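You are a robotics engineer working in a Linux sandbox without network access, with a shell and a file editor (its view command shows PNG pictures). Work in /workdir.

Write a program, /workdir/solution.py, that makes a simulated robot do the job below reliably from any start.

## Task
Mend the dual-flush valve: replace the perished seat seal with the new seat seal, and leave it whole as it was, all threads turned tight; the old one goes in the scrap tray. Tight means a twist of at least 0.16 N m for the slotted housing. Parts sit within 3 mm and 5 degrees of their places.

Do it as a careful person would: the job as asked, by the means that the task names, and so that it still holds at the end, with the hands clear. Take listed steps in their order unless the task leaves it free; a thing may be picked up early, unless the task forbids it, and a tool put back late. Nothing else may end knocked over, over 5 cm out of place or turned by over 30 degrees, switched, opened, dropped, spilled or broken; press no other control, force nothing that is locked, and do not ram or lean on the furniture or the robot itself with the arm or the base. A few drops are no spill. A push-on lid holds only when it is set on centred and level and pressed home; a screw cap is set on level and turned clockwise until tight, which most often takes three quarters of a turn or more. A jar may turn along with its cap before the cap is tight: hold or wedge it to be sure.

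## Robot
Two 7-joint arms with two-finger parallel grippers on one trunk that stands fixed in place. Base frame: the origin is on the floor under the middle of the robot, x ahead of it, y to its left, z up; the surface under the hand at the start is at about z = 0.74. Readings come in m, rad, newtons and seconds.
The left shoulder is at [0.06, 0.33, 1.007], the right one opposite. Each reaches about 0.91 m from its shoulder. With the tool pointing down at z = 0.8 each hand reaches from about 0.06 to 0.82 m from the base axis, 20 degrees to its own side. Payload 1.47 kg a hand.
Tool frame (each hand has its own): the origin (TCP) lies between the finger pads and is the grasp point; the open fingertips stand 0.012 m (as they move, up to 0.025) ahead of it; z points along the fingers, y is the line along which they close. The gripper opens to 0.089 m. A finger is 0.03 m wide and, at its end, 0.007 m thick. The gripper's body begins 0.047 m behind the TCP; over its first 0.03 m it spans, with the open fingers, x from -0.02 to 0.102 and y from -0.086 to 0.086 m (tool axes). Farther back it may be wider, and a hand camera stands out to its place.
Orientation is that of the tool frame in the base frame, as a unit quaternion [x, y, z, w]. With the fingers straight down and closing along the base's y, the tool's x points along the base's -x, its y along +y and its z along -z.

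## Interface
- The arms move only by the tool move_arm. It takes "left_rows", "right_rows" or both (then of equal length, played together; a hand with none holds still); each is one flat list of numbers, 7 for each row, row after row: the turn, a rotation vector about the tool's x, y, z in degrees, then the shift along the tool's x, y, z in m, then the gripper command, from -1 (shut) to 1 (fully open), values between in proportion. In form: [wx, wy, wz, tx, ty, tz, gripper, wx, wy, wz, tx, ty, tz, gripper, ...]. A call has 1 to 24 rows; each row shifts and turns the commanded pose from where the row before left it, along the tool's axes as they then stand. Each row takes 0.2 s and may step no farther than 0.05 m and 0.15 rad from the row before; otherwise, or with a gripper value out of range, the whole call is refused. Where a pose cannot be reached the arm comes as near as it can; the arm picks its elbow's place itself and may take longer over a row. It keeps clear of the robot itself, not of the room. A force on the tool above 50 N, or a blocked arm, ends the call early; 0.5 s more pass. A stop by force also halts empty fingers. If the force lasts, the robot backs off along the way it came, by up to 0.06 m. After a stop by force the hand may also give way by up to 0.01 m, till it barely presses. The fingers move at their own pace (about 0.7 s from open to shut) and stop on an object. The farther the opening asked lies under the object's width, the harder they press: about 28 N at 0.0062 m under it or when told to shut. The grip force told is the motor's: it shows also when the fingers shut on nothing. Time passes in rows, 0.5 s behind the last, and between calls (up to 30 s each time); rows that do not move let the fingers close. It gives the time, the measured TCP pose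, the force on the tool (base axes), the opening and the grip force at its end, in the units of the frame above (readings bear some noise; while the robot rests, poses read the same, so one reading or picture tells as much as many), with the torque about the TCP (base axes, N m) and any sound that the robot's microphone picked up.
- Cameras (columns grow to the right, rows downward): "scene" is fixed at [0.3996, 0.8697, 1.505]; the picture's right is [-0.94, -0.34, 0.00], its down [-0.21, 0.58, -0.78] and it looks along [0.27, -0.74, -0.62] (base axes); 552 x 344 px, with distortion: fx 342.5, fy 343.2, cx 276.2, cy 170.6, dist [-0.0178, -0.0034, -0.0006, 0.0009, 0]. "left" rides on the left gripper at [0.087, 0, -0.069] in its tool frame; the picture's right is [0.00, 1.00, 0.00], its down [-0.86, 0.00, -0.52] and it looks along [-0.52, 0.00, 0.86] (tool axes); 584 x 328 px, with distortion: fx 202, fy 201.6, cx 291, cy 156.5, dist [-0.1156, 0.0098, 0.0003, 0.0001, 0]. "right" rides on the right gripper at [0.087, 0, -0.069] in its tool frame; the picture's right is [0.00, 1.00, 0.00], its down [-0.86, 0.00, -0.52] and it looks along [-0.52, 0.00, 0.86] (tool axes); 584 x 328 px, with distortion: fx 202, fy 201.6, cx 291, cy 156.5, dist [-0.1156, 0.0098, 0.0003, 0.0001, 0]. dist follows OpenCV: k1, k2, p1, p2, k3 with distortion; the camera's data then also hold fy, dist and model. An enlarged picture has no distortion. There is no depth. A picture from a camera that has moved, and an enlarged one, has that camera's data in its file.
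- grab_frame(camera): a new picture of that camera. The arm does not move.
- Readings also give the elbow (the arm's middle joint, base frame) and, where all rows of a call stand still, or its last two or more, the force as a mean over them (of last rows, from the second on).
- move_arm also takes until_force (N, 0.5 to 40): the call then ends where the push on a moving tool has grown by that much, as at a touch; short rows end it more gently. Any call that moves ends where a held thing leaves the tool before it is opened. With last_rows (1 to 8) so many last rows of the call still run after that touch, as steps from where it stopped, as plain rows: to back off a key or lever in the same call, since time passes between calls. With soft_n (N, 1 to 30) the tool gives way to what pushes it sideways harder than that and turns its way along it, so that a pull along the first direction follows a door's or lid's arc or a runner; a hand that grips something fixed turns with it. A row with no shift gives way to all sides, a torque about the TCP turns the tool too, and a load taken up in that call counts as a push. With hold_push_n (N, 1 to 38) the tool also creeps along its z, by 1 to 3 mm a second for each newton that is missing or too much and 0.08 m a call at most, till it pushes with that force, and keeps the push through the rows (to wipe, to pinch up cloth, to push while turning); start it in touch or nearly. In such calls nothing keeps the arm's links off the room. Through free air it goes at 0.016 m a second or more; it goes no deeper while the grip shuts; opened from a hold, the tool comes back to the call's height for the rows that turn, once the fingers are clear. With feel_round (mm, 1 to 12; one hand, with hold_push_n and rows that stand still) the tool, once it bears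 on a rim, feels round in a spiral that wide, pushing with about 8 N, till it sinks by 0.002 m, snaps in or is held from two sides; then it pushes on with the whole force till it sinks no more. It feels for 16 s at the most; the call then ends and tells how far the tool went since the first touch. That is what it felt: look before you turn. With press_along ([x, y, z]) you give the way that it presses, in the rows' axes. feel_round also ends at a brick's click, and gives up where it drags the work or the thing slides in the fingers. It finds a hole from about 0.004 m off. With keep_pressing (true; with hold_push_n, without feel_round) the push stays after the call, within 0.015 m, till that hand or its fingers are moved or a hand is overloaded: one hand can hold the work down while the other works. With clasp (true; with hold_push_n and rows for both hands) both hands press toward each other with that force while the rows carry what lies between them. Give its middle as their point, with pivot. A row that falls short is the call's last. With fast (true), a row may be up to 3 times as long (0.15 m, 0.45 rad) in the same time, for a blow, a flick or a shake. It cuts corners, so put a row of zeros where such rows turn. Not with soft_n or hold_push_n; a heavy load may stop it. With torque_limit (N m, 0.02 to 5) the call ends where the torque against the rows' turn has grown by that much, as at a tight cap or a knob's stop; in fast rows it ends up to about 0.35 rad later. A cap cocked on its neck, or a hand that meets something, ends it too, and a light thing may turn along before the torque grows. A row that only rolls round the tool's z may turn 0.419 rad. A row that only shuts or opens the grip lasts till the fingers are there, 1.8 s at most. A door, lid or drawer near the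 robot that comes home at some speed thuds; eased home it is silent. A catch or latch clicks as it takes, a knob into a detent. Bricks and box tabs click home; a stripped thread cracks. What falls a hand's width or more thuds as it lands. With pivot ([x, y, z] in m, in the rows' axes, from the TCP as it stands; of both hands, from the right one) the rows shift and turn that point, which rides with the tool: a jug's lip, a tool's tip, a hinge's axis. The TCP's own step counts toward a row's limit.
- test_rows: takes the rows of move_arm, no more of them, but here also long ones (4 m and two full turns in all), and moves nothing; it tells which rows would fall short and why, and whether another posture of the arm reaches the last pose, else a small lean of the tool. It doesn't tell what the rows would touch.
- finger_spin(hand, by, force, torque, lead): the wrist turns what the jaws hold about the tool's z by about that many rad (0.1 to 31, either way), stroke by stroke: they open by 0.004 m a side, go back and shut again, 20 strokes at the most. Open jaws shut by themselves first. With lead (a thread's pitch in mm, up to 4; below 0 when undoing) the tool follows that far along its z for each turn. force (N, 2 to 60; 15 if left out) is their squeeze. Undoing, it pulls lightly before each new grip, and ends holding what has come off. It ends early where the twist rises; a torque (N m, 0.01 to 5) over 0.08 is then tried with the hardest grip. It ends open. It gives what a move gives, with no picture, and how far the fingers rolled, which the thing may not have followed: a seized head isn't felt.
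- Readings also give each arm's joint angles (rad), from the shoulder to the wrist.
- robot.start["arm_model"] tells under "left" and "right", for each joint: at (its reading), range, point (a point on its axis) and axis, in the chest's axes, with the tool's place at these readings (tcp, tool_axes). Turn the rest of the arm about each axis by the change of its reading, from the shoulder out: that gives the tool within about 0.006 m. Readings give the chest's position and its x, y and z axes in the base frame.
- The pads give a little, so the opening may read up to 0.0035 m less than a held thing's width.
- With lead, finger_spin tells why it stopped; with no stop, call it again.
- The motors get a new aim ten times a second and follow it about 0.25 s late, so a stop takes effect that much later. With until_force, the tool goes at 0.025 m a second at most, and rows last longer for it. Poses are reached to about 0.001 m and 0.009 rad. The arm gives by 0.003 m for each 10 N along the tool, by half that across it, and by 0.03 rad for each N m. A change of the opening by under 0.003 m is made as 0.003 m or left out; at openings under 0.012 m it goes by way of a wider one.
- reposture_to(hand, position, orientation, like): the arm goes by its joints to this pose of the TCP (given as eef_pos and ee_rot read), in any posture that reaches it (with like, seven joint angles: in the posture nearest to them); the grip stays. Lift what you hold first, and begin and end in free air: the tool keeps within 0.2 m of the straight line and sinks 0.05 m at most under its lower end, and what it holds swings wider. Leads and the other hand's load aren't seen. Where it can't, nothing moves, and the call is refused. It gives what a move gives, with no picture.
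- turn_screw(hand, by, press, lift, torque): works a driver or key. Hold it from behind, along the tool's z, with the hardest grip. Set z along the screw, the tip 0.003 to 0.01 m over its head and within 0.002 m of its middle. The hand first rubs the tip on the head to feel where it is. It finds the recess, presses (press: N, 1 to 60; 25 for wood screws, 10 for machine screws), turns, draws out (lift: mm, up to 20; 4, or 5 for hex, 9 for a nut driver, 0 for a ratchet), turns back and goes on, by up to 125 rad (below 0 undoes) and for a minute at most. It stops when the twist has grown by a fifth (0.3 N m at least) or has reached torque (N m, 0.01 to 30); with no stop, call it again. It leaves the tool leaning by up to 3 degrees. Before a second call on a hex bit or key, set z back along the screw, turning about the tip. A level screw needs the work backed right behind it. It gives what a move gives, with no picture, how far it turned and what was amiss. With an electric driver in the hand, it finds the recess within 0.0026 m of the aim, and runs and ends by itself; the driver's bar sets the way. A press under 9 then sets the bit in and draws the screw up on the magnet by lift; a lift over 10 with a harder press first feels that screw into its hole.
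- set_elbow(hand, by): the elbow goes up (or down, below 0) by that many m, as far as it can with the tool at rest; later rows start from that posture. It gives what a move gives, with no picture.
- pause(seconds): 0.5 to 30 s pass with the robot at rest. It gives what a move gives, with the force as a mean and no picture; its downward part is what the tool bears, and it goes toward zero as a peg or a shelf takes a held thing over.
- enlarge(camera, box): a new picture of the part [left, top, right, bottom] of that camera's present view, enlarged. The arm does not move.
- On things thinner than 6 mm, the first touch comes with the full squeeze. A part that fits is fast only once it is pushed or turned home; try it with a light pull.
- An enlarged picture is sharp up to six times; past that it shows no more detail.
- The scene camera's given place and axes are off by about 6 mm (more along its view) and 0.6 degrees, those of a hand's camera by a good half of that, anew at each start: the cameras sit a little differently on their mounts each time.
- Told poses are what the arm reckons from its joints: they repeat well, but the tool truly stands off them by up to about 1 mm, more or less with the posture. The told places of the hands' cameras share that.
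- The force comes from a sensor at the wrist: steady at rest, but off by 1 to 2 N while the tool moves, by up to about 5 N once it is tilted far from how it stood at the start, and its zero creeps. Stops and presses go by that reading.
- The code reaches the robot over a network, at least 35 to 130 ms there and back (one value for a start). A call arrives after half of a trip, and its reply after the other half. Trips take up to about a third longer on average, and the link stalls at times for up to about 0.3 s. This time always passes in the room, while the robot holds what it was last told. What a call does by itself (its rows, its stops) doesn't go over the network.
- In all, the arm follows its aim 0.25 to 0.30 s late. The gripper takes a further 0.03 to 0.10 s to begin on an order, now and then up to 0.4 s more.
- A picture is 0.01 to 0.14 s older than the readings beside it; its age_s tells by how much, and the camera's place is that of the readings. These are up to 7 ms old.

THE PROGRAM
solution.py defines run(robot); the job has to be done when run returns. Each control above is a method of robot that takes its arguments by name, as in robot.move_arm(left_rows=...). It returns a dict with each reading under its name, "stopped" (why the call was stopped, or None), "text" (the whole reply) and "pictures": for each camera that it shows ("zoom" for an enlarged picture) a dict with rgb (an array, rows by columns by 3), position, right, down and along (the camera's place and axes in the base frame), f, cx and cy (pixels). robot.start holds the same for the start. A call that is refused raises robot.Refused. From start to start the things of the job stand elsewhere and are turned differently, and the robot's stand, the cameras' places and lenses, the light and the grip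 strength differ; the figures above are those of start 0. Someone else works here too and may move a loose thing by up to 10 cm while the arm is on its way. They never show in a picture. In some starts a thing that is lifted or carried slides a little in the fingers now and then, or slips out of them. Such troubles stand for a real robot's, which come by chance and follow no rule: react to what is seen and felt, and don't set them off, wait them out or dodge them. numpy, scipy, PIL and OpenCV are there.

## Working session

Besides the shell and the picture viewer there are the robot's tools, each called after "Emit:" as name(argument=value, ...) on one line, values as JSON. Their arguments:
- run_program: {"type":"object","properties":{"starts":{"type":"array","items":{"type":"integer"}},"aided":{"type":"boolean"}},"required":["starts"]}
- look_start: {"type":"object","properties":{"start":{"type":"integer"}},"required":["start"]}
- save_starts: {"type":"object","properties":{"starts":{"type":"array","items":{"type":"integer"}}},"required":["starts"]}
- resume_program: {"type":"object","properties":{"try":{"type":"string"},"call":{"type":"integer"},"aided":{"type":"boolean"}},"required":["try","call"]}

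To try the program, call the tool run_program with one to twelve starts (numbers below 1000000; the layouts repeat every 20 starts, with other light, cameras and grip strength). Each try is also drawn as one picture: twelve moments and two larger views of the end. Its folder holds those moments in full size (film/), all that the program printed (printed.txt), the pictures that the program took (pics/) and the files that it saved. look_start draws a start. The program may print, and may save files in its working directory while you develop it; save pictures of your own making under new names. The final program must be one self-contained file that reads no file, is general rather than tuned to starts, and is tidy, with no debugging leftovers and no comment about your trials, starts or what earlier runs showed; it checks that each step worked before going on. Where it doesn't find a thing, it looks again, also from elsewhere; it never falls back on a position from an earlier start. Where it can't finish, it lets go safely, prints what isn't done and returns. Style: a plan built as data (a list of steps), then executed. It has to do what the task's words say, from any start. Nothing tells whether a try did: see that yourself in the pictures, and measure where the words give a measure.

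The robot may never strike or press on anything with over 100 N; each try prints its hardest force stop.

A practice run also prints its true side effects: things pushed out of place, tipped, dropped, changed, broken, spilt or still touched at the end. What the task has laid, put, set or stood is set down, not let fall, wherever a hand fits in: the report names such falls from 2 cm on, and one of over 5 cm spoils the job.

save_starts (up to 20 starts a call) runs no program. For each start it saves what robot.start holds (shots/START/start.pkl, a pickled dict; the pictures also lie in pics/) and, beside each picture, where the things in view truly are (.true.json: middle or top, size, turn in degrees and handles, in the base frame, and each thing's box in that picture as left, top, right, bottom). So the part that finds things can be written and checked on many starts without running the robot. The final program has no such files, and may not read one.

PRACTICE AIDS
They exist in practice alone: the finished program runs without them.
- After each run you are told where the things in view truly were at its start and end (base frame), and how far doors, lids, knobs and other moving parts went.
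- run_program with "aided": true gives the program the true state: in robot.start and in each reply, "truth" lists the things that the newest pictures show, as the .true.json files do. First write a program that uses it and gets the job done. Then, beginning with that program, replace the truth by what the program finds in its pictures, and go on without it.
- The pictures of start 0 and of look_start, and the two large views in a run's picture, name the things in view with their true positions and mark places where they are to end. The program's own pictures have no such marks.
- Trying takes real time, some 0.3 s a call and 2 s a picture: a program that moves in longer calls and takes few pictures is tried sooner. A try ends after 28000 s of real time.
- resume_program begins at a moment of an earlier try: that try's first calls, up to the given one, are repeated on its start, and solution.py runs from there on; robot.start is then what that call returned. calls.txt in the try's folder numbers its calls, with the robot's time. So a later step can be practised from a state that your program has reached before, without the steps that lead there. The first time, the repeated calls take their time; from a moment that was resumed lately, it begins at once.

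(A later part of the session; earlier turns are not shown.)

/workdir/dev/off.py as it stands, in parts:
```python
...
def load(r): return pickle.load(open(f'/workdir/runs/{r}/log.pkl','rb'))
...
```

```bash
cd /workdir && cat dev/p2.py
```

```text
# ---------------------------------------------------------------- the arms

FULL_GAP = 0.0888
PAD = 0.015             # half a finger's width
LEAN = 42               # degrees: the gripper's body clears the tube, and its camera the table
SWING = 16              # degrees by which a hand heads outward, away from its wrist's stop
SWINGS = (16, 8, 26, 36, 46, 58, 72, 0, -12, -25)
FAST, BRISK, SLOW = 0.04, 0.005, 0.0025     # m a row
EASY_POSTURE = [1.2, -0.5, -0.45, 1.7, -0.25, 1.9, -2.4]


class Mishap(Exception):
    """Something went wrong that another try may put right."""


def fingertips(gap):
    """How far the fingertips stand ahead of the TCP at this opening."""
    return float(np.interp(gap, [0.022, 0.036, 0.046, 0.058, 0.07, FULL_GAP],
                           [0.025, 0.0246, 0.0236, 0.0217, 0.019, 0.0123]))


def hand_balls(gap):
    """Balls (x, y, z, radius) in the tool's axes that cover the fingers, the gripper's body and its camera."""
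    tip, y = fingertips(gap), gap / 2
    half = np.array([[-0.01, y + 0.004, tip - 0.005, 0.006], [0.01, y + 0.004, tip - 0.005, 0.006],
                     [-0.009, y + 0.007, tip - 0.025, 0.008], [0.009, y + 0.007, tip - 0.025, 0.008],
                     [0.0, y + 0.012, -0.03, 0.016], [0.0, 0.055, -0.07, 0.026],
                     [0.087, 0.015, -0.076, 0.016], [0.087, 0.04, -0.076, 0.016],
                     [0.045, 0.015, -0.09, 0.02], [0.0, 0.015, -0.1, 0.036], [0.0, 0.0, -0.17, 0.048]])
    return np.concatenate([half, half * [1, -1, 1, 1]])


def pinch_place(part, base, axes):
    """Where the TCP is when the fingers' lowest corner is on the part's axis at its pinch height."""
    return base + part.pinch * UP - axes @ [PAD, 0, fingertips(part.width)]


class Arm:
    """One arm with its gripper and camera. Moves are reckoned from where it last reported to be."""

    def __init__(self, robot, side):
        self.robot, self.side, self.reading = robot, side, robot.start
        self.outward = 1 if side == "left" else -1
        chest_axes = np.array(robot.start["chest axes"])
        self.shoulder = robot.start["chest position"] + robot.start["arm_model"][side]["point"][0] @ chest_axes
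        self.opening = FULL_GAP
        self.frame = robot.start["pictures"][side]
        told = View(self.frame)
        self.mount = self.axes.T @ (told.eye - self.position), self.axes.T @ told.axes

    def read(self, name):
        return np.array(self.reading[f"{self.side}_{name}"])

    @property
    def position(self):
        return self.read("eef_pos")

    @property
    def axes(self):
        return Rotation.from_quat(self.read("ee_rot")).as_matrix()

    @property
    def ahead(self):
        return level_axes(self.axes)[:, 0]

    @property
    def gap(self):
        return float(self.read("finger_gap"))

    def facing(self, point, lean, swing=SWING):
        x, y, _ = point - self.shoulder
        return tool_axes(math.degrees(math.atan2(y, x)) + self.outward * swing, lean)

    def rows(self, stops, pace, turn_pace=0.13):
        rows, position, axes = [], self.position, self.axes
        for goal, goal_axes in stops:
            turn = Rotation.from_matrix(axes.T @ goal_axes).as_rotvec()
            count = max(1, math.ceil(max(np.linalg.norm(goal - position) / pace, np.linalg.norm(turn) / turn_pace)))
            for _ in range(count):
                rows.append([*np.degrees(turn / count), *((goal - position) @ axes / count)])
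                axes = axes @ spin(turn / count)
            position = goal
        return rows

    def packed(self, rows):
        grip = min(1.0, 2 * self.opening / FULL_GAP - 1)
        return {f"{self.side}_rows": [float(number) for row in rows for number in (*row, grip)]}

    def reaches(self, *stops):
        return self.robot.test_rows(**self.packed(self.rows(stops, 1.0, 1.5)))["every row is in reach"] is True

    def play(self, rows, **limit):
        """Run the rows; True if the force or torque limit ended them."""
        for first in range(0, len(rows), 24):
            self.reading = self.robot.move_arm(**self.packed(rows[first:first + 24]), **limit)
            why = self.reading["stopped"]
            if why and limit and ("as was asked" in why or "torque" in why):
                return True
            if why or "out of reach" in self.reading["text"]:
                raise Mishap(why or "a pose was out of reach")
        return False

    def move(self, *stops, pace=FAST):
        self.play(self.rows(stops, pace))

    def shift(self, step, pace=FAST):
        self.move((self.position + step, self.axes), pace=pace)

    def feel(self, step, force, pace=BRISK):
        """Shift until done or until something pushes back with this force; True if something did."""
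        return self.play(self.rows([(self.position + step, self.axes)], pace), until_force=force)

    def creep(self, goal, force=6, pace=BRISK):
        """Go to a place close to things, along a way that should be free."""
        for _ in range(2):
            if not self.feel(goal - self.position, force, pace):
                return
        raise Mishap("something is in the hand's way")

    def roll(self, degrees, pace=20, lead=0.0, **limit):
        """Turn about the tool's z, advancing by lead for each turn; True if the limit ended it."""
        count = math.ceil(abs(degrees) / pace)
        return self.play([[0, 0, degrees / count, 0, 0, lead * degrees / count / 360]] * count if count else [], **limit)

    def set_opening(self, opening):
        self.opening = opening
        self.play([[0.0] * 6])

    def reposture(self, position, axes):
        try:
            self.reading = self.robot.reposture_to(hand=self.side, position=position.tolist(), like=EASY_POSTURE,
                                                   orientation=Rotation.from_matrix(axes).as_quat().tolist())
        except self.robot.Refused as refusal:
            raise Mishap(f"no posture to be had: {refusal}") from refusal

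    def view(self, picture):
        eye, axes = self.mount
        return View(picture, self.position + self.axes @ eye, self.axes @ axes)

    def look(self, at=None, radius=None):
        """A whole picture, or an enlarged one of a ball of this radius round a point."""
        if at is not None:
            whole = self.view(self.frame)
            half = whole.size / whole.size[1] * whole.focal[0] * radius / max((at - whole.eye) @ whole.axes[:, 2], 0.05)
            if half[1] < 0.45 * whole.size[1]:
                middle = np.clip(whole.project(at), half, whole.size - half)
                box = [int(round(edge)) for edge in (*(middle - half), *(middle + half))]
                return self.view(self.robot.enlarge(camera=self.side, box=box)["pictures"]["zoom"])
        return self.view(self.robot.grab_frame(camera=self.side)["pictures"][self.side])

    def calibrate(self):
        """Learn how the camera truly sits from where it sees its own open fingers; True if it did."""
        self.set_opening(FULL_GAP)
        eye, axes = self.mount
        picture = self.look(self.position + self.axes @ [0, 0, -0.003], 0.04).picture
        view, fingers = View(picture, eye, axes), OpenFingers()
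        shifts = lattice((-0.0105, 0.0105, 0.0015), (-0.0105, 0.0105, 0.0015), (-0.015, 0.015, 0.0025)) @ axes.T
        guess = match(view, fingers, None, shifts, slack=0.001)
        found = fit(view, fingers, guess, [0.005] * 3, [0.35] * 3, Fix(np.zeros(3)))
        if found.quality > 0.7:
            self.mount = found.axes.T @ (eye - found.base), found.axes.T @ axes
        return found.quality > 0.7


# ---------------------------------------------------------------- the job

@dataclass(frozen=True)
class Post:
    """An upright cylinder that stands for something to keep clear of."""
    place: np.ndarray
    radius: float
    top: float
    bears: bool = False     # things may lie on it


def clearance(balls, posts):
    """The least distance between any of the balls (x, y, z, radius) and any of the posts."""
    gaps = [np.maximum(apart(balls, np.append(post.place, 0)) - post.radius, balls[..., 2] - post.top) - balls[..., 3]
            for post in posts]
    return np.min(gaps, axis=(0, -1))


def placed_balls(gap, position, axes):
    balls = hand_balls(gap)
    return np.column_stack([position + balls[:, :3] @ axes.T, balls[:, 3]])


class Job:
    """What is known about the bench, and the actions that the plan is made of."""

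    def __init__(self, robot):
        self.robot = robot
        self.arms = [Arm(robot, side) for side in ("left", "right")]
        self.arm = self.main = self.arms[0]
        self.calibrated = set()
        self.table = TABLE
        self.tube = self.tray = self.board = self.bench_view = None
        self.on_tube = {part: part.seat for part in (CAP, COLLAR, HOUSING, RING, FLOAT, DISC, OLD_SEAL)}
        self.lying = {}         # parts off the valve: where each was last seen
        self.held = self.hold = None    # the part in the hand, and its place in the tool's axes
        self.wound = 0.0        # degrees by which the wrist is rolled over the housing

    # -------- getting about

    def safe_height(self):
        """The TCP's height at which the hand and what it holds pass over everything."""
        return self.table + TUBE_HEIGHT + 0.066 + (max(self.held.pinch, 0.0) if self.held else 0.0)

    def rise(self):
        if self.arm.position[2] < self.safe_height() - 0.005:
            self.arm.move((at_height(self.arm.position, self.safe_height()), self.arm.axes))

    def above(self, position):
        return at_height(position, max(position[2], self.safe_height()))

    def travel(self, position, axes):
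        """Go over everything to a place above this one."""
        self.rise()
        if self.arm.reaches((self.above(position), axes)):
            self.arm.move((self.above(position), axes))
        else:
            self.arm.shift(0.06 * UP)
            self.arm.reposture(self.above(position) + 0.06 * UP, axes)
            self.arm.move((self.above(position), axes))

    def descend(self, position):
        """Go straight down, gently from the height of the tallest loose part on."""
        gentle = position[2] + min(0.13, max(0.02, self.table + 0.17 - position[2]))
        gentle = max(gentle, self.safe_height() - 0.13) if self.held else gentle
        if self.arm.position[2] > gentle:
            self.arm.move((at_height(position, gentle), self.arm.axes))
        self.arm.creep(position, 8)

    def rest(self, arm):
        """Put an arm away at its own side."""
        position = at_height(arm.shoulder + [0.3, 0.1 * arm.outward, 0], self.table + 0.43)
        axes = arm.facing(position, 0, 25)
        if arm.position[2] < position[2] - 0.08:
            arm.move((at_height(arm.position, max(arm.position[2], self.safe_height())), arm.axes))
        if arm.read("joint angles")[6] < 0 and arm.reaches((position, axes)):
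            arm.move((position, axes))
        else:
            arm.reposture(position, axes)

    def use(self, arm):
        """Work with this arm from now on."""
        if arm is not self.arm:
            self.rest(self.arm)
            self.arm = arm
        for step in ([0, 0, 0], [-0.04, 0.05, 0], [0.08, 0.0, 0.0]):
            if arm not in self.calibrated:
                arm.shift(np.array(step) * [1, -arm.outward, 1])
                if arm.calibrate():
                    self.calibrated.add(arm)
        if arm not in self.calibrated:
            raise Mishap("the camera can't make out its own fingers")

    def use_best_for(self, point):
        """Take the other arm only where the main one reaches badly and it reaches both this and the valve."""
        def strain(arm):
            return max(apart(arm.shoulder, point), apart(arm.shoulder, self.tube), 1.22 - apart(arm.shoulder, point))
        self.use(self.main if strain(self.main) < 0.84 else min(self.arms, key=strain))

    def overlook(self, point, radius=None):
        """Look down on a point from the safe height."""
        arm = self.arm
        out = unit((point - arm.shoulder) * [1, 1, 0])
        distance = apart(point, arm.shoulder)
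        position = self.above(arm.shoulder * [1, 1, 0] + out * np.clip(distance - 0.1, 0.38, 0.62))
        slope = math.degrees(math.atan2(position[2] + 0.04 - point[2], (point - position) @ out + 0.1))
        self.travel(position, arm.facing(point, np.clip(76 - slope, 0, LEAN), 10))
        return arm.look(point if radius else None, radius)

    def lookouts(self, around):
        """Points to look down on, one after the other, until the whole bench has been seen."""
        points = lattice((0.4, 0.66, 0.26), (-0.5, 0.5, 0.25), (self.table, self.table, 1))
        for point in sorted(points, key=lambda point: apart(point, around)):
            arm = self.arm
            if not self.held and apart(point, arm.shoulder) > 0.9:
                self.use(min(self.arms, key=lambda arm: apart(point, arm.shoulder)))
            yield self.overlook(point)

    # -------- keeping clear

    def posts(self, but=None):
        posts = [Post(self.tube, 0.114, self.table + 0.013, True), Post(self.tube, 0.06, self.table + 0.073),
                 Post(self.tube, 0.03 if HOUSING in self.on_tube else 0.012, self.tube[2]),
                 Post(self.tray, 0.092, self.table + 0.036, True), Post(self.board, 0.083, self.table + 0.025, True)]
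        return posts + [Post(fix.base, part.shape.radius, fix.base[2] + part.shape.height)
                        for part, fix in self.lying.items() if part is not but]

    def approach(self, part, base, lean=LEAN):
        """The tool's axes with which the hand has room, and the arm reach, to pinch a part that stands here."""
        posts = [post for post in self.posts(part) if not (post.bears and apart(post.place, base) < post.radius)]
        options = []
        for order, swing in enumerate(SWINGS):
            axes = self.arm.facing(base, lean, swing)
            position = pinch_place(part, base, axes)
            room = clearance(placed_balls(part.opening, position, axes), posts)
            if room > 0.002:
                options.append((0.001 * order - min(room, 0.02), position, axes))
        self.rise()
        for _ in range(2):
            for _, position, axes in sorted(options, key=lambda option: option[0]):
                if self.arm.reaches((self.above(position), axes), (position, axes)):
                    return axes
            if options:
                self.arm.shift(0.06 * UP)
                self.arm.reposture(self.arm.position, self.arm.axes)
        raise Mishap(f"the hand can't get at the place of the {part.name}")

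    def free_spot(self, part):
        """A bare place on the table near the valve that is in the way of nothing."""
        arm, posts = self.arm, self.posts(part)
        spots = at_height(self.tube, self.table) + lattice((-0.32, -0.08, 0.02), (-0.46, 0.46, 0.02), (0, 0, 1))
        spots = spots[np.abs(apart(spots, arm.shoulder) - 0.6) < 0.14]
< truncated lines 319-473 >
....004):
            self.let_go()
            self.on_tube[part] = level
            arm.shift(-0.06 * arm.ahead, 0.015)
            if part is HOUSING:
                self.unscrew(120)
            raise Mishap(f"the {part.name} doesn't come off")
        arm.shift((self.tube[2] + 0.018 - self.held_base()[2]) * UP, 0.012)
        self.gauge()
        if self.held_base()[2] < self.tube[2] + 0.008:
            arm.shift(0.012 * UP, 0.012)

    def pick_up(self, part):
        """Pinch a part that stands on the bench and lift it."""
        for _ in range(4):
            self.find_lying(part)
            near = self.lying[part].base
            self.use_best_for(near)
            axes = self.approach(part, near)
            self.arm.opening = part.opening
            waiting = pinch_place(part, near, axes) + self.standoff(part, axes)
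            self.travel(waiting, axes)
            self.descend(waiting)
            found = self.measure(part, near)
            if found:
                break
        else:
            raise Mishap(f"the {part.name} isn't where it seemed to be")
        arm, self.lying[part] = self.arm, found
        position = pinch_place(part, found.base, axes)
        position[2] = max(position[2], pinch_place(part, at_height(found.base, self.table + 0.001 - part.pinch), axes)[2])
        arm.creep(position + 0.004 * UP if part is HOUSING else at_height(position, arm.position[2]))
        arm.creep(position + 0.005 * UP, 4)
        if arm.feel(position - arm.position, 3, SLOW):
            arm.shift(0.001 * UP)
        self.close_on(part, found.base)
        arm.shift(0.016 * UP, 0.004)

    @staticmethod
    def standoff(part, axes):
        """From where the hand pinches a part to where its camera sees the part whole."""
        return level_axes(axes) @ ([-0.055, 0, 0.01] if part is HOUSING else [0, 0, 0.035 + part.shape.height / 4])

    def take(self, part):
        if part in self.lying and apart(self.lying[part].base, self.tube) < 0.045:
            self.use(self.main)
            self.stand_before_valve(part, part.seat)
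            found = self.measure_on_tube(part, 0.02)
            if found:
                self.on_tube[part] = found.base[2] - self.tube[2]
                del self.lying[part]
        if part in self.on_tube:
            self.pull_off(part)
        else:
            self.pick_up(part)

    def lower_onto(self, base, axes):
        """Carry the held part to a place and bring it down until it rests there."""
        arm = self.arm
        position = base - axes @ self.hold.base
        self.travel(position, axes)
        self.descend(position + 0.014 * UP)
        for _ in range(3):
            arm.feel((position[2] - (0.002 if self.held.squeeze else 0.005) - arm.position[2]) * UP, 2.5, SLOW)
            if arm.position[2] < position[2] + 0.005:
                return
        raise Mishap(f"something is under the {self.held.name}")

    def set_down(self):
        """Stand the held part on a free spot of the table."""
        arm, part = self.arm, self.held
        spot = self.free_spot(part)
        axes = self.approach(part, spot)
        self.lower_onto(spot, axes)
        self.lying[part] = Fix(at_height(self.held_base(), self.table))
        self.let_go()
        arm.creep(arm.position + self.standoff(part, axes))
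        found = self.measure(part, self.lying[part].base)
        if not found:
            raise Mishap(f"the {part.name} doesn't stand where it was set down")
        self.lying[part] = found

    def slip_on(self):
        """Lower the held part over the tube to its seat and leave it there."""
        arm, part = self.arm, self.held
        axes = arm.facing(self.tube, LEAN)
        over = self.tube + 0.014 * UP - axes @ self.hold.base
        self.travel(over, axes)
        arm.creep(over)
        view, tube = self.gauge(), Fix(self.tube, level_axes(axes))
        if part is not HOUSING:
            grid = self.tube + lattice((0, 0, 1), (-0.003, 0.003, 0.001), (-0.003, 0.003, 0.001)) @ tube.axes.T
            seen = fit(view, TUBE, match(view, TUBE, None, grid, tube.axes, 0.001), [0.001, 0.002, 0.002], prior=tube)
            tube = seen if seen.quality > 0.7 else tube
        for _ in range(2):
            arm.creep(arm.position + tube.base + 0.004 * UP - self.held_base(), pace=SLOW)
        self.slide_down(tube.base[2] + part.seat)
        self.on_tube[part] = part.seat
        self.let_go()
        arm.shift(0.003 * UP)
        arm.shift(-0.06 * arm.ahead, 0.015)

    def slide_down(self, seat):
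        """Lower the held part to this height, giving way to whatever pushes it sideways."""
        arm, part = self.arm, self.held
        unloaded, stalls = arm.read("contact_force"), 0
        snug = seat + (0.009 if part is CAP else 0.003)
        while arm.feel((snug - self.held_base()[2]) * UP, 5, 0.003) and self.held_base()[2] > snug:
            push = (arm.read("contact_force") - unloaded) * [1, 1, 0]
            stalls += 1
            if stalls > 8:
                raise Mishap(f"the {part.name} catches on its way down")
            arm.shift(0.0007 * push / max(np.linalg.norm(push), 0.5) + 0.0005 * UP)
        press, beyond = (18, 0.008) if part is CAP else (2.5, 0.0015) if part.squeeze else (5, 0.004)
        arm.feel((seat - beyond - self.held_base()[2]) * UP, press, 0.002)

    # -------- the thread

    def straddle(self):
        """Put the open fingers round the housing from above; gives the height at which the palm meets the tube."""
        self.use(self.main)
        arm = self.arm
        axes = arm.facing(self.tube, 0)
        ahead, entry = level_axes(axes)[:, 0], self.tube - 0.037 * UP
        arm.opening, self.wound = 0.079, 0.0
        if apart(arm.position, entry - 0.07 * ahead) > 0.03:
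            self.travel(entry - 0.07 * ahead, arm.facing(self.tube, 30))
        arm.move((entry - 0.07 * ahead + 0.013 * UP, arm.facing(self.tube, 20)), (entry - 0.05 * ahead, axes))
        arm.creep(entry, 8)
        arm.opening = 0.072
        for _ in range(3):
            touched = arm.feel((self.tube[2] - 0.053 - arm.position[2]) * UP, 2.5, 0.002)
            if abs(arm.position[2] - (self.tube[2] - 0.046)) < 0.0035 and touched:
                return arm.position[2]
        raise Mishap("the palm doesn't find the tube's top")

    def wind(self, goal, pace=20, lead=0.0, **limit):
        """Roll the wrist to this angle (degrees, clockwise from above); True if the limit ended it."""
        before, turn = self.arm.axes, goal - self.wound
        try:
            return self.arm.roll(turn, pace, lead, **limit)
        finally:
            rolled = math.degrees(math.atan2(self.arm.axes[:, 0] @ before[:, 1], self.arm.axes[:, 0] @ before[:, 0]))
            self.wound += turn / 2 + (rolled - turn / 2 + 180) % 360 - 180

    def grip_housing(self, angle, height):
        arm = self.arm
        arm.shift((height - arm.position[2]) * UP)
        self.wind(angle)
        arm.shift(at_height(self.tube, height) - arm.position)
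        arm.set_opening(0.0)
        if abs(arm.gap - HOUSING.width) > 0.003:
            raise Mishap("the fingers missed the housing")

    def unstraddle(self):
        arm = self.arm
        arm.set_opening(0.079)
        arm.shift((self.tube[2] - 0.037 - arm.position[2]) * UP)
        self.wind(0.0)
        back = arm.position - 0.07 * arm.ahead
        arm.move((back, arm.axes), (back - 0.01 * arm.ahead + 0.02 * UP, arm.facing(self.tube, LEAN)), pace=0.015)

    def stroke_ends(self):
        """The wrist angles between which it turns the housing: anticlockwise end first."""
        return (-STROKE, 0.0) if self.main.outward > 0 else (0.0, STROKE)

    # -------- the plan's actions

    def survey(self):
        start = [View(self.robot.start["pictures"][camera]) for camera in ("left", "right", "scene")]
        for arm in self.arms:
            self.rest(arm)
        middle = np.array([0.6, 0.0, self.table])
        tube = self.first_seen(self.spot_valve, self.views_from(start, middle), "valve")
        self.main = min(self.arms, key=lambda arm: apart(arm.shoulder, tube))
        self.use(self.main)
        self.bench_view = self.overlook(at_height(tube, self.table) - [0.17, 0, 0])
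        views = [self.bench_view, *start]
        self.tray = self.first_seen(self.spot_tray, self.views_from(views, tube), "scrap tray")
        seal = self.first_seen(lambda view: self.spot_part(view, NEW_SEAL), self.views_from(views, tube), NEW_SEAL.name)
        self.lying[NEW_SEAL], self.board = seal, seal.base
        self.use(self.main)
        axes = self.arm.facing(tube, LEAN)
        frame = level_axes(axes)
        for back, up, doubt in ((0.09, 0.075, 0.024), (0.045, 0.015, 0.006)):
            position = pinch_place(CAP, tube + CAP.seat * UP, axes) + frame @ [-back, 0, up]
            if up > 0.05:
                self.travel(position, axes)
            self.arm.move((position, axes), pace=0.02)
            view = self.arm.look(tube - 0.02 * UP, 0.04 + doubt)
            grid = tube + CAP.seat * UP + lattice(*[(-doubt, doubt, doubt / 8)] * 3) @ frame.T
            cap = match(view, CAP.shape, CAP.colour, grid, frame, 0.0015 + doubt / 24)
            found = best_fit(view, VALVE_HEAD, Fix(cap.base - CAP.seat * UP, frame), [0.02] * 3)
            if cap.quality < 0.6 or found.quality < 0.7:
                raise Mishap("the valve's head isn't where it seemed to be")
            tube = found.base
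        self.tube, self.table = tube, tube[2] - TUBE_HEIGHT

    def park(self, part):
        """Take a part off the valve and stand it on the table."""
        self.take(part)
        self.set_down()

    def unscrew(self, degrees=THREAD_TURN):
        palm = self.straddle()
        low, high = self.stroke_ends()
        for done in np.arange(0, degrees, STROKE):
            self.grip_housing(high, palm + 0.002)
            self.wind(high - 25, 4, THREAD_PITCH)
            self.wind(max(low, high - (degrees - done)), lead=THREAD_PITCH)
            self.arm.set_opening(0.072)
        self.unstraddle()

    def scrap(self, part):
        """Lay a part in the scrap tray."""
        self.use_best_for(self.tray)
        self.take(part)
        arm = self.arm
        self.find_tray()
        axes = self.approach(part, self.tray + 0.004 * UP, 32)
        self.lower_onto(self.tray + 0.006 * UP, axes)
        self.lying[part] = Fix(self.tray + 0.004 * UP)
        self.let_go(part.width + 0.008)
        arm.creep(arm.position + 0.04 * UP)
        self.check_scrapped(part)

    def check_scrapped(self, part):
        self.use_best_for(self.tray)
        self.arm.opening = FULL_GAP
        self.find_tray()
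        found = self.spot_part(self.arm.look(self.tray, 0.1), part, self.tray)
        if not found or apart(found.base, self.tray) > 0.06:
            raise Mishap(f"the {part.name} isn't seen in the scrap tray")

    def refit(self, part):
        """Put a part on the valve and see that it sits in its place."""
        self.take(part)
        self.slip_on()
        if part is not HOUSING:
            self.check_seated(part)

    def check_seated(self, part):
        found = self.measure_on_tube(part)
        if not found:
            del self.on_tube[part]
            self.lying[part] = Fix(at_height(self.tube, self.table))
            raise Mishap(f"the {part.name} isn't seen on the valve")
        level = found.base[2] - self.tube[2]
        if abs(level - part.seat) > 0.0025 or found.tilt > 6:
            self.on_tube[part] = max(level, part.seat)
            raise Mishap(f"the {part.name} isn't down on its seat")

    def tighten(self):
        arm = self.main
        palm = self.straddle()
        low, high = self.stroke_ends()
        for _ in range(6):
            self.grip_housing(low, palm + 0.004)
            unloaded = arm.read("ft_torque")[2]
            if self.wind(high, 12, THREAD_PITCH, torque_limit=0.1):
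                for _ in range(16):
                    if abs(arm.read("ft_torque")[2] - unloaded) > TIGHT:
                        self.unstraddle()
                        return
                    self.wind(self.wound + 2.5)
            arm.set_opening(0.072)
        self.unstraddle()
        raise Mishap("the housing doesn't come tight")

    def stand_clear(self):
        self.rise()
        self.rest(self.arm)

    def regain(self):
        """After a mishap: end with the hand empty and up in the clear, having set down what it still held."""
        arm = self.arm
        if self.held:
            part, last = self.held, at_height(self.held_base(), self.table)
            arm.feel(0.02 * UP, 15)
            self.rise()
            try:
                self.gauge()
            except Mishap:
                if part.squeeze or abs(arm.gap - part.width) > 0.003:
                    self.let_go()
                    self.lying[part] = Fix(last)
                    return
            self.set_down()
        elif self.tube is not None and apart(arm.position, self.tube) < 0.02 and arm.axes[2, 2] < -0.99:
            self.unstraddle()
        else:
            arm.feel(0.03 * UP, 15)
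        self.rise()


# ---------------------------------------------------------------- the plan

TRIES = 5
PLAN = [
    ("find the valve, the new seal and the scrap tray", Job.survey),
    ("take off the top cap", Job.park, CAP),
    ("take off the stop collar", Job.park, COLLAR),
    ("unscrew the housing", Job.unscrew),
    ("take off the housing", Job.park, HOUSING),
    ("take off the ballast ring", Job.park, RING),
    ("take off the float", Job.park, FLOAT),
    ("take off the lift disc", Job.park, DISC),
    ("lay the perished seal in the scrap tray", Job.scrap, OLD_SEAL),
    ("fit the new seal", Job.refit, NEW_SEAL),
    ("fit the lift disc", Job.refit, DISC),
    ("fit the float", Job.refit, FLOAT),
    ("fit the ballast ring", Job.refit, RING),
    ("fit the housing", Job.refit, HOUSING),
    ("screw the housing tight", Job.tighten),
    ("fit the stop collar", Job.refit, COLLAR),
    ("press on the top cap", Job.refit, CAP),
    ("take the hands clear", Job.stand_clear),
]


def attempt(job, title, action, *parts):
    """Carry out a step, trying again after a mishap; True if it was done."""
    for _ in range(TRIES):
        try:
            action(job, *parts)
            return True
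        except (Mishap, job.robot.Refused) as mishap:
            print(f"Trouble while trying to {title}: {mishap}")
        for _ in range(TRIES):
            try:
                job.regain()
                break
            except (Mishap, job.robot.Refused) as mishap:
                print(f"Trouble while getting clear: {mishap}")
    return False


def run(robot):
    job = Job(robot)
    for number, step in enumerate(PLAN):
        if not attempt(job, *step):
            attempt(job, *PLAN[-1])
            print("Not done: " + "; ".join(title for title, *_ in PLAN[number:-1]))
            return
    print("The valve is mended.")
```

```bash
cd /workdir && cat dev/wrap.py dev/mk.sh dev/off.py; ls runs/016_start20; cat runs/016_start20/dev.txt; cat runs/016_start20/printed.txt
```

```text
# ---- development wrapper
import pickle, traceback, time as _time
_LOG=[]; _CALLS=[]; _T={}; _S=dict(t=0,job=None,step='')
def _mm(v): return np.round(np.asarray(v)*1e3,1).tolist()
class _Spy:
    def __init__(s,r): s.r=r; s.start=r.start; s.Refused=r.Refused; s.note(r.start)
    def note(s,rep):
        _S['seen']={t['name'] for t in rep.get('truth',[])}
        for t in rep.get('truth',[]): _T[t['name']]=t
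    def __getattr__(s,n):
        f=getattr(s.r,n)
        def g(**k):
            rep=f(**k)
            if rep.get('pictures'): s.note(rep)
            if 't' in rep: _S['t']=rep['t']
            ex=[l for l in rep['text'].split('\n') if not l.startswith(('t:','left_','right_','chest','left joints','right joints','stopped in')) and 'stops so far' not in l] if n in('move_arm','reposture_to') else []
            if n=='reposture_to' or (n=='test_rows' and rep['every row is in reach'] is not True): ex=[n,rep['text'][:150] if n=='test_rows' else '']
            if rep.get('stopped') and 'as was asked' not in rep['stopped']: ex.append(rep['stopped'][:200])
            if ex: print(f"   ! t={_S['t']}",ex)
            _CALLS.append((n,_S['step'],{a:b for a,b in k.items() if 'rows' not in a},{a:b for a,b in rep.items() if a not in('pictures','truth')}))
            for c,p in (rep.get('pictures') or {}).items():
                j=_S['job']; a=j.arm
                _LOG.append(dict(step=_S['step'],t=_S['t'],pic=p,truth={t['name']:t for t in rep.get('truth',[])},pose=(a.position,a.axes),mount=a.mount,gap=a.gap,call=len(_CALLS),tag=traceback.extract_stack()[-3].name))
            return rep
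        return g
def _true(part):
    t=_T.get(part.name)
    if t is None or 'centre' not in t: return None,None
    return np.array(t['centre'])-part.shape.height/2*UP,t
def _rep(tag,job,part,fix):
    B,t=_true(part); F=level_axes(job.arm.axes)
    if fix is None: print(f"  {tag} {part.name[:9]} t={_S['t']} NONE true={t and (t['centre'],t['tilt'])} seen={part.name in _S['seen']}"); return
    if _LOG: _LOG[-1].setdefault('fix',[]).append((part.name,fix.base,fix.axes,fix.quality))
    print(f"  {tag} {part.name[:9]} t={_S['t']} q={fix.quality:.2f} tilt={fix.tilt:.1f}"+(f" err={_mm(F.T@(fix.base-B))} T={t['tilt']} yaw={t['yaw']}" if B is not None else f" at={_mm(fix.base)}"))
def _hook(name,after):
    f=getattr(Job,name)
    def g(job,*a,**k):
        r=f(job,*a,**k); after(job,r,*a); return r
    setattr(Job,name,g)
_hook('measure',lambda j,r,p,*a:_rep('near',j,p,r))
_hook('measure_on_tube',lambda j,r,p,*a:(_rep('seat',j,p,r),r and print('     level',_mm(r.base[2]-j.tube[2]-p.seat))))
_hook('spot_part',lambda j,r,v,p,*a:_rep('spot',j,p,r))
def _g(j,r):
    a=j.arm; F=level_axes(a.axes); _rep('hand',j,j.held,Fix(j.held_base(),a.axes@j.hold.axes,j.hold.quality))
    print('     slide',_mm(F.T@(a.position-pinch_place(j.held,j.held_base(),a.axes))*-1),'gap',a.gap,'gf',a.read('gripper_force'))
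_hook('gauge',_g)
_hook('spot_tray',lambda j,r,*a:print('  tray',r is not None and 'scrap' in _T and _mm((r-_T['scrap']['top'])[:2])))
_hook('free_spot',lambda j,r,*a:print('  spot at',np.round(r[:2]-j.tube[:2],2)))
_hook('slide_down',lambda j,r,seat:print('  down',_mm(j.held_base()[2]-seat),j.arm.read('contact_force'),'stops',sum(1 for c in _CALLS[-25:] if c[1]==_S['step'] and c[3].get('stopped'))))
_hook('straddle',lambda j,r:print('  palm',_mm(r-j.tube[2]),j.arm.read('joint angles').round(2).tolist()))
_un=Job.unstraddle
def _u(j): print('  unstraddle wound',round(j.wound,1),'T',j.arm.read('ft_torque'),'grips',sum(1 for c in _CALLS if c[1]==_S['step'] and 'torque_limit' in c[2])); _un(j)
Job.unstraddle=_u
_attempt=attempt
def attempt(job,title,action,*parts):
    _S['job']=job; _S['step']=title; print(f"# {title} t={_S['t']}")
    r=_attempt(job,title,action,*parts)
    if action.__name__=='survey' and r and 'top cap' in _T: print('  tube err',_mm(level_axes(job.arm.axes).T@(job.tube-[*_T['top cap']['centre'][:2],0.979])),job.arm.side)
    return r
_run=run
def run(robot):
    import io,contextlib
    spy=_Spy(robot); buf=io.StringIO()
    try:
        with contextlib.redirect_stdout(buf):
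            try: _run(spy)
            except Exception: print(traceback.format_exc())
    finally:
        open('dev.txt','w').write(buf.getvalue()); pickle.dump(_LOG,open('log.pkl','wb')); pickle.dump(_CALLS,open('calls.pkl','wb'))
        L=buf.getvalue().split('\n'); print('\n'.join([l[:170] for l in L if l.startswith(('Trouble','Not done','The valve')) or 'Error' in l][-8:]))
cd /workdir; cat dev/p1.py dev/p2.py > dev/main.py; if [ "$1" = final ]; then cp dev/main.py solution.py; else cat dev/main.py dev/wrap.py > solution.py; fi; python3 -m py_compile solution.py && echo ok
import sys,pickle,json; sys.path.insert(0,'/workdir/dev')
from p1 import *
from PIL import Image
PARTS={'cap':CAP,'collar':COLLAR,'housing':HOUSING,'ring':RING,'float':FLOAT,'disc':DISC,'old':OLD_SEAL,'new':NEW_SEAL}
def load(r): return pickle.load(open(f'/workdir/runs/{r}/log.pkl','rb'))
def draw(view,items,scale=1,gamma=0.7,text=''):
    im=(255*np.clip(view.rgb/255.,0,1)**gamma).astype(np.uint8); im=cv2.resize(im,None,fx=scale,fy=scale,interpolation=cv2.INTER_CUBIC)
    for sh,f in items:
        P,T,N,seen=sh.edges(f.base,f.axes,view.eye)
        for (u,v),s in zip((view.project(P)+0.5)*scale-0.5,seen):
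            if s and abs(u)<5000 and abs(v)<5000: cv2.circle(im,(int(u*16),int(v*16)),18,(255,0,255),-1,cv2.LINE_AA,4)
    cv2.putText(im,text,(5,18),0,0.5,(255,255,0),1,cv2.LINE_AA)
    return im
def sheet(ims,cols,out):
    H=max(i.shape[0] for i in ims); W=max(i.shape[1] for i in ims)
    ims=[np.pad(i,((0,H-i.shape[0]),(0,W-i.shape[1]),(0,0))) for i in ims]
    while len(ims)%cols: ims.append(np.zeros_like(ims[0]))
    Image.fromarray(np.vstack([np.hstack(ims[i:i+cols]) for i in range(0,len(ims),cols)])).save(out)
def calib(pic,p,R):
    t=View(pic); eye,axes=R.T@(t.eye-p),R.T@t.axes; v=View(pic,eye,axes)
    sh=lattice((-0.009,0.009,0.0015),(-0.009,0.009,0.0015),(-0.012,0.012,0.003))@axes.T
    g=match(v,OpenFingers(),None,sh,slack=0.0012)
    f=fit(v,OpenFingers(),g,[0.005]*3,[0.35]*3,Fix(np.zeros(3)))
    return f.axes.T@(eye-f.base),f.axes.T@axes,g,f,v,eye,axes
calls.pkl
calls.txt
dev.txt
film
film.png
log.pkl
pics
printed.txt
solution.py
# find the valve, the new seal and the scrap tray t=0
   ! t=0 ['test_rows', 'every row is in reach']
   ! t=1.5 ['reposture_to', '']
   ! t=1.5 ['test_rows', 'every row is in reach']
   ! t=4.2 ['reposture_to', '']
   ! t=6.0 ['test_rows', 'every row is in reach']
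   ! t=9.8 ['reposture_to', '']
  tray [2.6, -2.3]
  spot new seat  t=11.0 q=0.88 tilt=0.0 err=[-0.7, -1.2, 0.0] T=0 yaw=-83.0
   ! t=11.0 ['test_rows', 'every row is in reach']
   ! t=14.2 ['reposture_to', '']
  tube err [0.1, -0.1, 0.0] left
# take off the top cap t=18.9
   ! t=20.6 ['test_rows', 'every row is in reach']
   ! t=23.7 ['reposture_to', '']
   ! t=33.6 ['heard: pop']
  hand top cap t=34.7 q=0.87 tilt=0.6 err=[-0.2, -0.2, 0.1] T=0 yaw=-90.0
     slide [-1.9, 0.0, 0.3] gap 0.0307 gf 23.6
  spot at [-0.16 -0.14]
   ! t=35.8 ['test_rows', 'every row is in reach']
   ! t=35.8 ['test_rows', 'every row is in reach']
   ! t=35.8 ['test_rows', 'every row is in reach']
   ! t=35.8 ['test_rows', 'every row is in reach']
   ! t=35.8 ['test_rows', 'every row is in reach']
   ! t=35.8 ['test_rows', 'every row is in reach']
   ! t=35.8 ['test_rows', 'every row is in reach']
   ! t=35.8 ['test_rows', 'every row is in reach']
   ! t=35.8 ['test_rows', 'every row is in reach']
   ! t=35.8 ['test_rows', 'every row is in reach']
   ! t=39.3 ['reposture_to', '']
   ! t=39.3 ['test_rows', 'every row is in reach']
   ! t=39.3 ['test_rows', 'every row is in reach']
   ! t=39.3 ['test_rows', 'every row is in reach']
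   ! t=39.3 ['test_rows', 'every row is in reach']
   ! t=39.3 ['test_rows', 'every row is in reach']
   ! t=39.3 ['test_rows', 'every row is in reach']
   ! t=39.3 ['test_rows', 'every row is in reach']
   ! t=39.3 ['test_rows', 'every row is in reach']
   ! t=39.3 ['test_rows', 'every row is in reach']
   ! t=39.3 ['test_rows', 'every row is in reach']
   ! t=42.8 ['reposture_to', '']
Trouble while trying to take off the top cap: the hand can't get at the place of the top cap
  hand top cap t=44.5 q=0.90 tilt=0.4 err=[-0.8, -0.5, 0.9] T=0 yaw=-90.0
     slide [-1.7, -0.1, 0.2] gap 0.0307 gf 22.9
  spot at [-0.16 -0.14]
   ! t=44.5 ['test_rows', 'every row is in reach']
   ! t=44.5 ['test_rows', 'every row is in reach']
   ! t=44.5 ['test_rows', 'every row is in reach']
   ! t=44.5 ['test_rows', 'every row is in reach']
   ! t=44.5 ['test_rows', 'every row is in reach']
   ! t=44.5 ['test_rows', 'every row is in reach']
   ! t=44.5 ['test_rows', 'every row is in reach']
   ! t=44.5 ['test_rows', 'every row is in reach']
   ! t=44.5 ['test_rows', 'every row is in reach']
   ! t=44.5 ['test_rows', 'every row is in reach']
   ! t=48.1 ['reposture_to', '']
   ! t=48.1 ['test_rows', 'every row is in reach']
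   ! t=48.1 ['test_rows', 'every row is in reach']
   ! t=48.1 ['test_rows', 'every row is in reach']
   ! t=48.1 ['test_rows', 'every row is in reach']
   ! t=48.1 ['test_rows', 'every row is in reach']
   ! t=48.1 ['test_rows', 'every row is in reach']
   ! t=48.1 ['test_rows', 'every row is in reach']
   ! t=48.1 ['test_rows', 'every row is in reach']
   ! t=48.1 ['test_rows', 'every row is in reach']
   ! t=48.1 ['test_rows', 'every row is in reach']
   ! t=51.8 ['reposture_to', '']
Trouble while getting clear: the hand can't get at the place of the top cap
  hand top cap t=53.4 q=0.88 tilt=0.4 err=[-0.4, -0.0, -0.1] T=0 yaw=-90.0
     slide [-1.7, -0.1, 0.3] gap 0.0307 gf 22.8
  spot at [-0.16 -0.14]
   ! t=53.4 ['test_rows', 'every row is in reach']
   ! t=53.4 ['test_rows', 'every row is in reach']
   ! t=53.4 ['test_rows', 'every row is in reach']
   ! t=53.4 ['test_rows', 'every row is in reach']
   ! t=53.4 ['test_rows', 'every row is in reach']
   ! t=53.4 ['test_rows', 'every row is in reach']
   ! t=53.4 ['test_rows', 'every row is in reach']
   ! t=53.4 ['test_rows', 'every row is in reach']
   ! t=53.4 ['test_rows', 'every row is in reach']
   ! t=53.4 ['test_rows', 'every row is in reach']
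   ! t=58.2 ['reposture_to', '']
   ! t=58.2 ['test_rows', 'every row is in reach']
   ! t=58.2 ['test_rows', 'every row is in reach']
   ! t=58.2 ['test_rows', 'every row is in reach']
   ! t=58.2 ['test_rows', 'every row is in reach']
   ! t=58.2 ['test_rows', 'every row is in reach']
   ! t=58.2 ['test_rows', 'every row is in reach']
   ! t=58.2 ['test_rows', 'every row is in reach']
   ! t=58.2 ['test_rows', 'every row is in reach']
   ! t=58.2 ['test_rows', 'every row is in reach']
   ! t=58.2 ['test_rows', 'every row is in reach']
   ! t=61.0 ['left hand out of reach, approached as far as the arm can: row 2 (row 2: the arm is stretched; short by 0.031 m and 0.0 rad)']
Trouble while getting clear: a pose was out of reach
   ! t=62.2 ['left hand out of reach, approached as far as the arm can: row 2 (row 2: the arm is stretched; short by 0.006 m and 0.0 rad)']
Trouble while getting clear: a pose was out of reach
   ! t=63.1 ['left hand out of reach, approached as far as the arm can: row 1 (row 1: the arm is stretched; short by 0.004 m and 0.0 rad)']
Trouble while getting clear: a pose was out of reach
   ! t=64.1 ['left hand out of reach, approached as far as the arm can: row 1 (row 1: the arm is stretched; short by 0.004 m and 0.0 rad)']
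Trouble while getting clear: a pose was out of reach
Traceback (most recent call last):
  File "solution.py", line 1230, in run
    try: _run(spy)
         ~~~~^^^^^
  File "solution.py", line 1158, in run
    if not attempt(job, *step):
           ~~~~~~~^^^^^^^^^^^^
  File "solution.py", line 1221, in attempt
    r=_attempt(job,title,action,*parts)
  File "solution.py", line 1142, in attempt
    action(job, *parts)
    ~~~~~~^^^^^^^^^^^^^
  File "solution.py", line 1018, in park
    self.take(part)
    ~~~~~~~~~^^^^^^
  File "solution.py", line 872, in take
    self.pick_up(part)
    ~~~~~~~~~~~~^^^^^^
  File "solution.py", line 833, in pick_up
    self.find_lying(part)
    ~~~~~~~~~~~~~~~^^^^^^
  File "solution.py", line 741, in find_lying
    last = self.lying[part].base
           ~~~~~~~~~~^^^^^^
KeyError: Part(name='top cap', colour='blue', shape=Shape(drums=((0.0155, 0.0, 0.022, 0.0005, 0.003),), bore=0.0), seat=-0.016, width=0.031, pinch=0.002, squeeze=0.0)

Trouble while trying to take off the top cap: the hand can't get at the place of the top cap
Trouble while getting clear: the hand can't get at the place of the top cap
Trouble while getting clear: a pose was out of reach
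Trouble while getting clear: a pose was out of reach
Trouble while getting clear: a pose was out of reach
Trouble while getting clear: a pose was out of reach
KeyError: Part(name='top cap', colour='blue', shape=Shape(drums=((0.0155, 0.0, 0.022, 0.0005, 0.003),), bore=0.0), seat=-0.016, width=0.031, pinch=0.002, squeeze=0.0)
```

```bash
cd /workdir && sed -n 315,478p dev/p2.py
```

```text
        """A bare place on the table near the valve that is in the way of nothing."""
        arm, posts = self.arm, self.posts(part)
        spots = at_height(self.tube, self.table) + lattice((-0.32, -0.08, 0.02), (-0.46, 0.46, 0.02), (0, 0, 1))
        spots = spots[np.abs(apart(spots, arm.shoulder) - 0.6) < 0.14]
        rim = self.bench_view.project(spots[:, None] + lattice((-0.06, 0.06, 0.02), (-0.04, 0.04, 0.02), (0, 0, 1)))
        bare = np.mean(sample(self.bench_view.tint("table"), rim) * self.bench_view.shows(rim), -1)
        visits = [(other, fix.base, 0.0) for other, fix in self.lying.items() if other is not part]
        visits += [(OLD_SEAL, self.tray, 0.0)] + [(OLD_SEAL, self.tube + OLD_SEAL.seat * UP, back) for back in (0, 0.06)]
        hands = []
        for other, base, back in visits:
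            axes = arm.facing(base, LEAN)
            hands.append(placed_balls(other.opening, pinch_place(other, base, axes) - back * level_axes(axes)[:, 0], axes))

        def cost(spot):
            axes = arm.facing(spot, LEAN)
            rooms = (clearance(placed_balls(part.opening, pinch_place(part, spot, axes), axes), posts),
                     clearance(np.concatenate(hands), [Post(spot, part.shape.radius, spot[2] + part.shape.height)]),
                     min(apart(spot, post.place) - post.radius for post in posts) - part.shape.radius - 0.035)
            wanted = 0.08 if part is HOUSING else 0.04
            return apart(spot, self.tube) + sum(4 * max(0, wanted - room) + 40 * max(0, 0.015 - room) for room in rooms)

        if not np.any(bare > 0.85):
            raise Mishap("no bare place on the table is to be seen")
        return min(spots[bare > 0.85], key=cost)

    # -------- finding things

    def bench_grid(self, z, around=None, radius=0.14, step=0.003):
        if around is None:
            return lattice((0.15, 0.95, 0.004), (-0.85, 0.85, 0.004), (z, z, 1))
        return at_height(around, z) + lattice((-radius, radius, step), (-radius, radius, step), (0, 0, 1))

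    def spot_valve(self, view):
        """The tube's top, from a blue cap with a yellow collar under it; None if the view has none."""
        tops = self.bench_grid(self.table + TUBE_HEIGHT)
        collars = tops + (COLLAR.seat + 0.01) * UP + COLLAR.shape.radius * unit((view.eye - tops) * [1, 1, 0])
        yellow = cv2.dilate(view.tint(COLLAR.colour), np.ones((5, 5)))
        tops = tops[sample(yellow, view.project(collars)) > 0.5]
        found = len(tops) and match(view, CAP.shape, CAP.colour, tops + CAP.seat * UP, slack=0.004)
        return found.base - CAP.seat * UP if found and found.quality > 0.55 else None

    def spot_tray(self, view, around=None):
        """The middle of the scrap tray; None if the view doesn't show it whole."""
        found = match(view, TRAY, "red", self.bench_grid(self.table, around, 0.16, 0.006), slack=0.02)
        points = self.bench_grid(self.table + TRAY.height / 2, found.base, 0.13, 0.002)
        red = (sample(view.tint("red"), view.project(points)) > 0.5).astype(np.uint8).reshape(131, 131)
        count, labels = cv2.connectedComponents(cv2.morphologyEx(red, cv2.MORPH_CLOSE, np.ones((3, 3))))
        if found.quality < 0.6 or count < 2:
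            return None
        tray = points[labels.ravel() == 1 + np.bincount(labels.ravel())[1:].argmax(), :2]
        middle, sides, _ = cv2.minAreaRect((tray * 1000).astype(np.float32))
        return np.array([middle[0] / 1000, middle[1] / 1000, self.table]) if 105 < min(sides) < 175 else None

    def spot_part(self, view, part, around=None):
        """Where a part stands on the bench, roughly; None if the view doesn't show it."""
        level = self.table + (PEDESTAL if part is NEW_SEAL else 0.0)
        grid = self.bench_grid(level, around)
        if self.tube is not None:
            grid = grid[apart(grid, self.tube) > 0.045]
        found = match(view, RING_FACE if part is RING else part.shape, part.colour, grid, slack=0.003)
        return found if found.quality > 0.55 else None

    def first_seen(self, spot, views, what):
        for view in views:
            found = spot(view)
            if found is not None:
                return found
        raise Mishap(f"the {what} is nowhere to be seen")

    def views_from(self, first_views, around):
        yield from first_views
        yield from self.lookouts(around)

    def find_tray(self):
        def views():
            yield self.overlook(self.tray)
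            yield from self.lookouts(self.tray)
        self.tray = self.first_seen(self.spot_tray, views(), "scrap tray")

    def find_lying(self, part):
        """Look for a part round where it was last seen, then all over the bench."""
        last = self.lying[part].base
        self.use_best_for(last)
        self.arm.opening = FULL_GAP
        found = self.spot_part(self.overlook(last, 0.14), part, last)
        self.lying[part] = found or self.first_seen(lambda view: self.spot_part(view, part), self.lookouts(last), part.name)

    def measure(self, part, near):
        """Where exactly a part stands that is close before the hand; None if it isn't there."""
        view = self.arm.look(near + part.shape.height / 2 * UP, 0.022 + 0.6 * part.shape.height + 0.006)
        frame, shape = level_axes(self.arm.axes), RING_FACE if part is RING else part.shape
        grid = near + lattice((-0.016, 0.016, 0.002), (-0.016, 0.016, 0.002), (0, 0, 1)) @ frame.T
        guess = match(view, shape, part.colour, grid, frame)
        found = best_fit(view, Shape(shape.drums), guess, [0.006, 0.005, 0.003])
        return found if guess.quality > 0.35 and found.quality > 0.5 else None

    def measure_on_tube(self, part, reach=0.008):
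        """Where a part sits on the tube, seen from the hand's place before it; None if it isn't there."""
        seat, frame = self.tube + part.seat * UP, level_axes(self.arm.axes)
        view = self.arm.look(seat + (part.shape.height + reach) / 2 * UP, 0.03 + (part.shape.height + reach) / 2)
        grid = seat + lattice((0, 0, 1), (-0.002, 0.002, 0.001), (-0.003, reach, 0.001)) @ frame.T
        guess = match(view, part.shape, None if part.colour == "grey" else part.colour, grid, frame, 0.0015)
        found = best_fit(view, part.shape, guess, [0.001, 0.0015, 0.003], [3, 3, 0], Fix(at_height(seat, guess.base[2]), frame))
        return found if guess.quality > 0.4 and found.quality > 0.5 else None

    def gauge(self):
        """Measure how the held part sits in the fingers; gives the picture."""
        arm, part = self.arm, self.held
        expected = Fix(arm.position + arm.axes @ self.hold.base, level_axes(arm.axes))
        view = arm.look(expected.base + (part.shape.height / 2 - 0.008) * UP, 0.028 + 0.45 * part.shape.height)
        shape = drum(min(arm.gap, part.width) / 2 + 0.0003, part.shape.height) if part.squeeze else part.shape
        grid = expected.base + lattice((0, 0, 1), (0, 0, 1), (-0.016, 0.008, 0.0005))
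        guess = match(view, shape, None if part.colour == "grey" else part.colour, grid, expected.axes, 0.0012)
        found = best_fit(view, shape, guess, [0.001 if part.squeeze else 0.003, 0.0004, 0.006], [0.5, 5, 0], expected)
        if guess.quality < 0.25 or found.quality < 0.35 or not (part.squeeze or abs(arm.gap - part.width) < 0.003):
            raise Mishap(f"the {part.name} isn't seen in the fingers")
        self.hold = Fix(arm.axes.T @ (found.base - arm.position), arm.axes.T @ found.axes, found.quality)
        return view

    # -------- taking and leaving parts

    def close_on(self, part, base):
        arm = self.arm
        arm.set_opening(part.squeeze)
        if abs(arm.gap - part.width) > (0.005 if part.squeeze else 0.002):
            arm.set_opening(part.opening)
            raise Mishap(f"the fingers missed the {part.name}")
        self.held = part
        self.hold = Fix(arm.axes.T @ (base - arm.position) * [1, 0, 1], arm.axes.T @ level_axes(arm.axes))
        self.on_tube.pop(part, None)
        self.lying.pop(part, None)

    def let_go(self, opening=None):
        self.arm.set_opening(opening or self.held.opening)
        self.held = None

    def held_base(self):
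        return self.arm.position + self.arm.axes @ self.hold.base

    def stand_before_valve(self, part, level):
        """Bring the open hand to a little before where it would pinch a part on the tube."""
        arm = self.arm
        axes = arm.facing(self.tube, LEAN)
        position = pinch_place(part, self.tube + level * UP, axes)
        before = position - 0.06 * level_axes(axes)[:, 0]
        arm.opening = part.opening
        if apart(arm.position, before) > 0.01 or np.trace(axes.T @ arm.axes) < 2.99:
            self.travel(before, axes)
        self.descend(before)
        return position

    def pull_off(self, part):
        """Pinch a part on the tube and lift it over the tube's top."""
        arm, level = self.arm, self.on_tube[part]
        arm.creep(self.stand_before_valve(part, level))
        del self.on_tube[part]
        self.lying[part] = Fix(at_height(self.tube, self.table))
        self.close_on(part, self.tube + level * UP)
        if arm.feel(0.014 * UP, 25 if part is CAP else 14, 0.004):
            self.let_go()
            self.on_tube[part] = level
            arm.shift(-0.06 * arm.ahead, 0.015)
            if part is HOUSING:
                self.unscrew(120)
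```

```bash
cd /workdir && python3 -c "
import pickle
C=pickle.load(open('runs/016_start20/calls.pkl','rb'))
for c in C[:3]: print(c)
"
```

```text
('test_rows', 'find the valve, the new seal and the scrap tray', {}, {'stopped': None, 'text': 'every row is in reach', 'every row is in reach': ''})
('reposture_to', 'find the valve, the new seal and the scrap tray', {'hand': 'left', 'position': [0.35986799999999997, 0.4299240000000001, 1.17], 'like': [1.2, -0.5, -0.45, 1.7, -0.25, 1.9, -2.4], 'orientation': [-0.3700301125134203, 0.929019760733487, 0.0, 0.0]}, {'stopped': None, 'text': 't: 1.5\nleft_eef_pos: [0.3598, 0.4302, 1.1701]\nleft_ee_rot: [-0.369, 0.929, -0.002, -0.002]\nleft_contact_force: [-0.2, -0.3, 0.1]\nleft_ft_torque: [0.04, -0.03, 0.0]\nleft_finger_gap: 0.0888\nleft_gripper_force: 0.1\nleft_joint angles: [0.888, -0.745, -0.67, 1.869, -0.45, 1.869, -2.166]\nleft_elbow: [-0.021, 0.4811, 1.2499]\nright_eef_pos: [0.3179, -0.0394, 1.213]\nright_ee_rot: [-0.001, 1.0, 0.001, 0.001]\nright_contact_force: [0.1, 0.1, 0.0]\nright_ft_torque: [-0.02, 0.01, 0.0]\nright_finger_gap: 0.0888\nright_gripper_force: 0.1\nright_joint angles: [0.733, -0.188, 0.093, 1.524, 0.017, 1.803, -2.314]\nright_elbow: [0.0542, -0.3289, 1.3048]\nchest position: [-0.0, -0.0001, 1.0071]\nchest axes: [[1.0, 0.0001, 0.0], [-0.0001, 1.0, 0.0], [0.0, 0.0, 1.0]]', 't': 1.5, 'left_eef_pos': [0.3598, 0.4302, 1.1701], 'left_ee_rot': [-0.369, 0.929, -0.002, -0.002], 'left_contact_force': [-0.2, -0.3, 0.1], 'left_ft_torque': [0.04, -0.03, 0.0], 'left_finger_gap': 0.0888, 'left_gripper_force': 0.1, 'left_joint angles': [0.888, -0.745, -0.67, 1.869, -0.45, 1.869, -2.166], 'left_elbow': [-0.021, 0.4811, 1.2499], 'right_eef_pos': [0.3179, -0.0394, 1.213], 'right_ee_rot': [-0.001, 1.0, 0.001, 0.001], 'right_contact_force':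 [0.1, 0.1, 0.0], 'right_ft_torque': [-0.02, 0.01, 0.0], 'right_finger_gap': 0.0888, 'right_gripper_force': 0.1, 'right_joint angles': [0.733, -0.188, 0.093, 1.524, 0.017, 1.803, -2.314], 'right_elbow': [0.0542, -0.3289, 1.3048], 'chest position': [-0.0, -0.0001, 1.0071], 'chest axes': [[1.0, 0.0001, 0.0], [-0.0001, 1.0, 0.0], [0.0, 0.0, 1.0]]})
('test_rows', 'find the valve, the new seal and the scrap tray', {}, {'stopped': None, 'text': 'every row is in reach', 'every row is in reach': ''})
```

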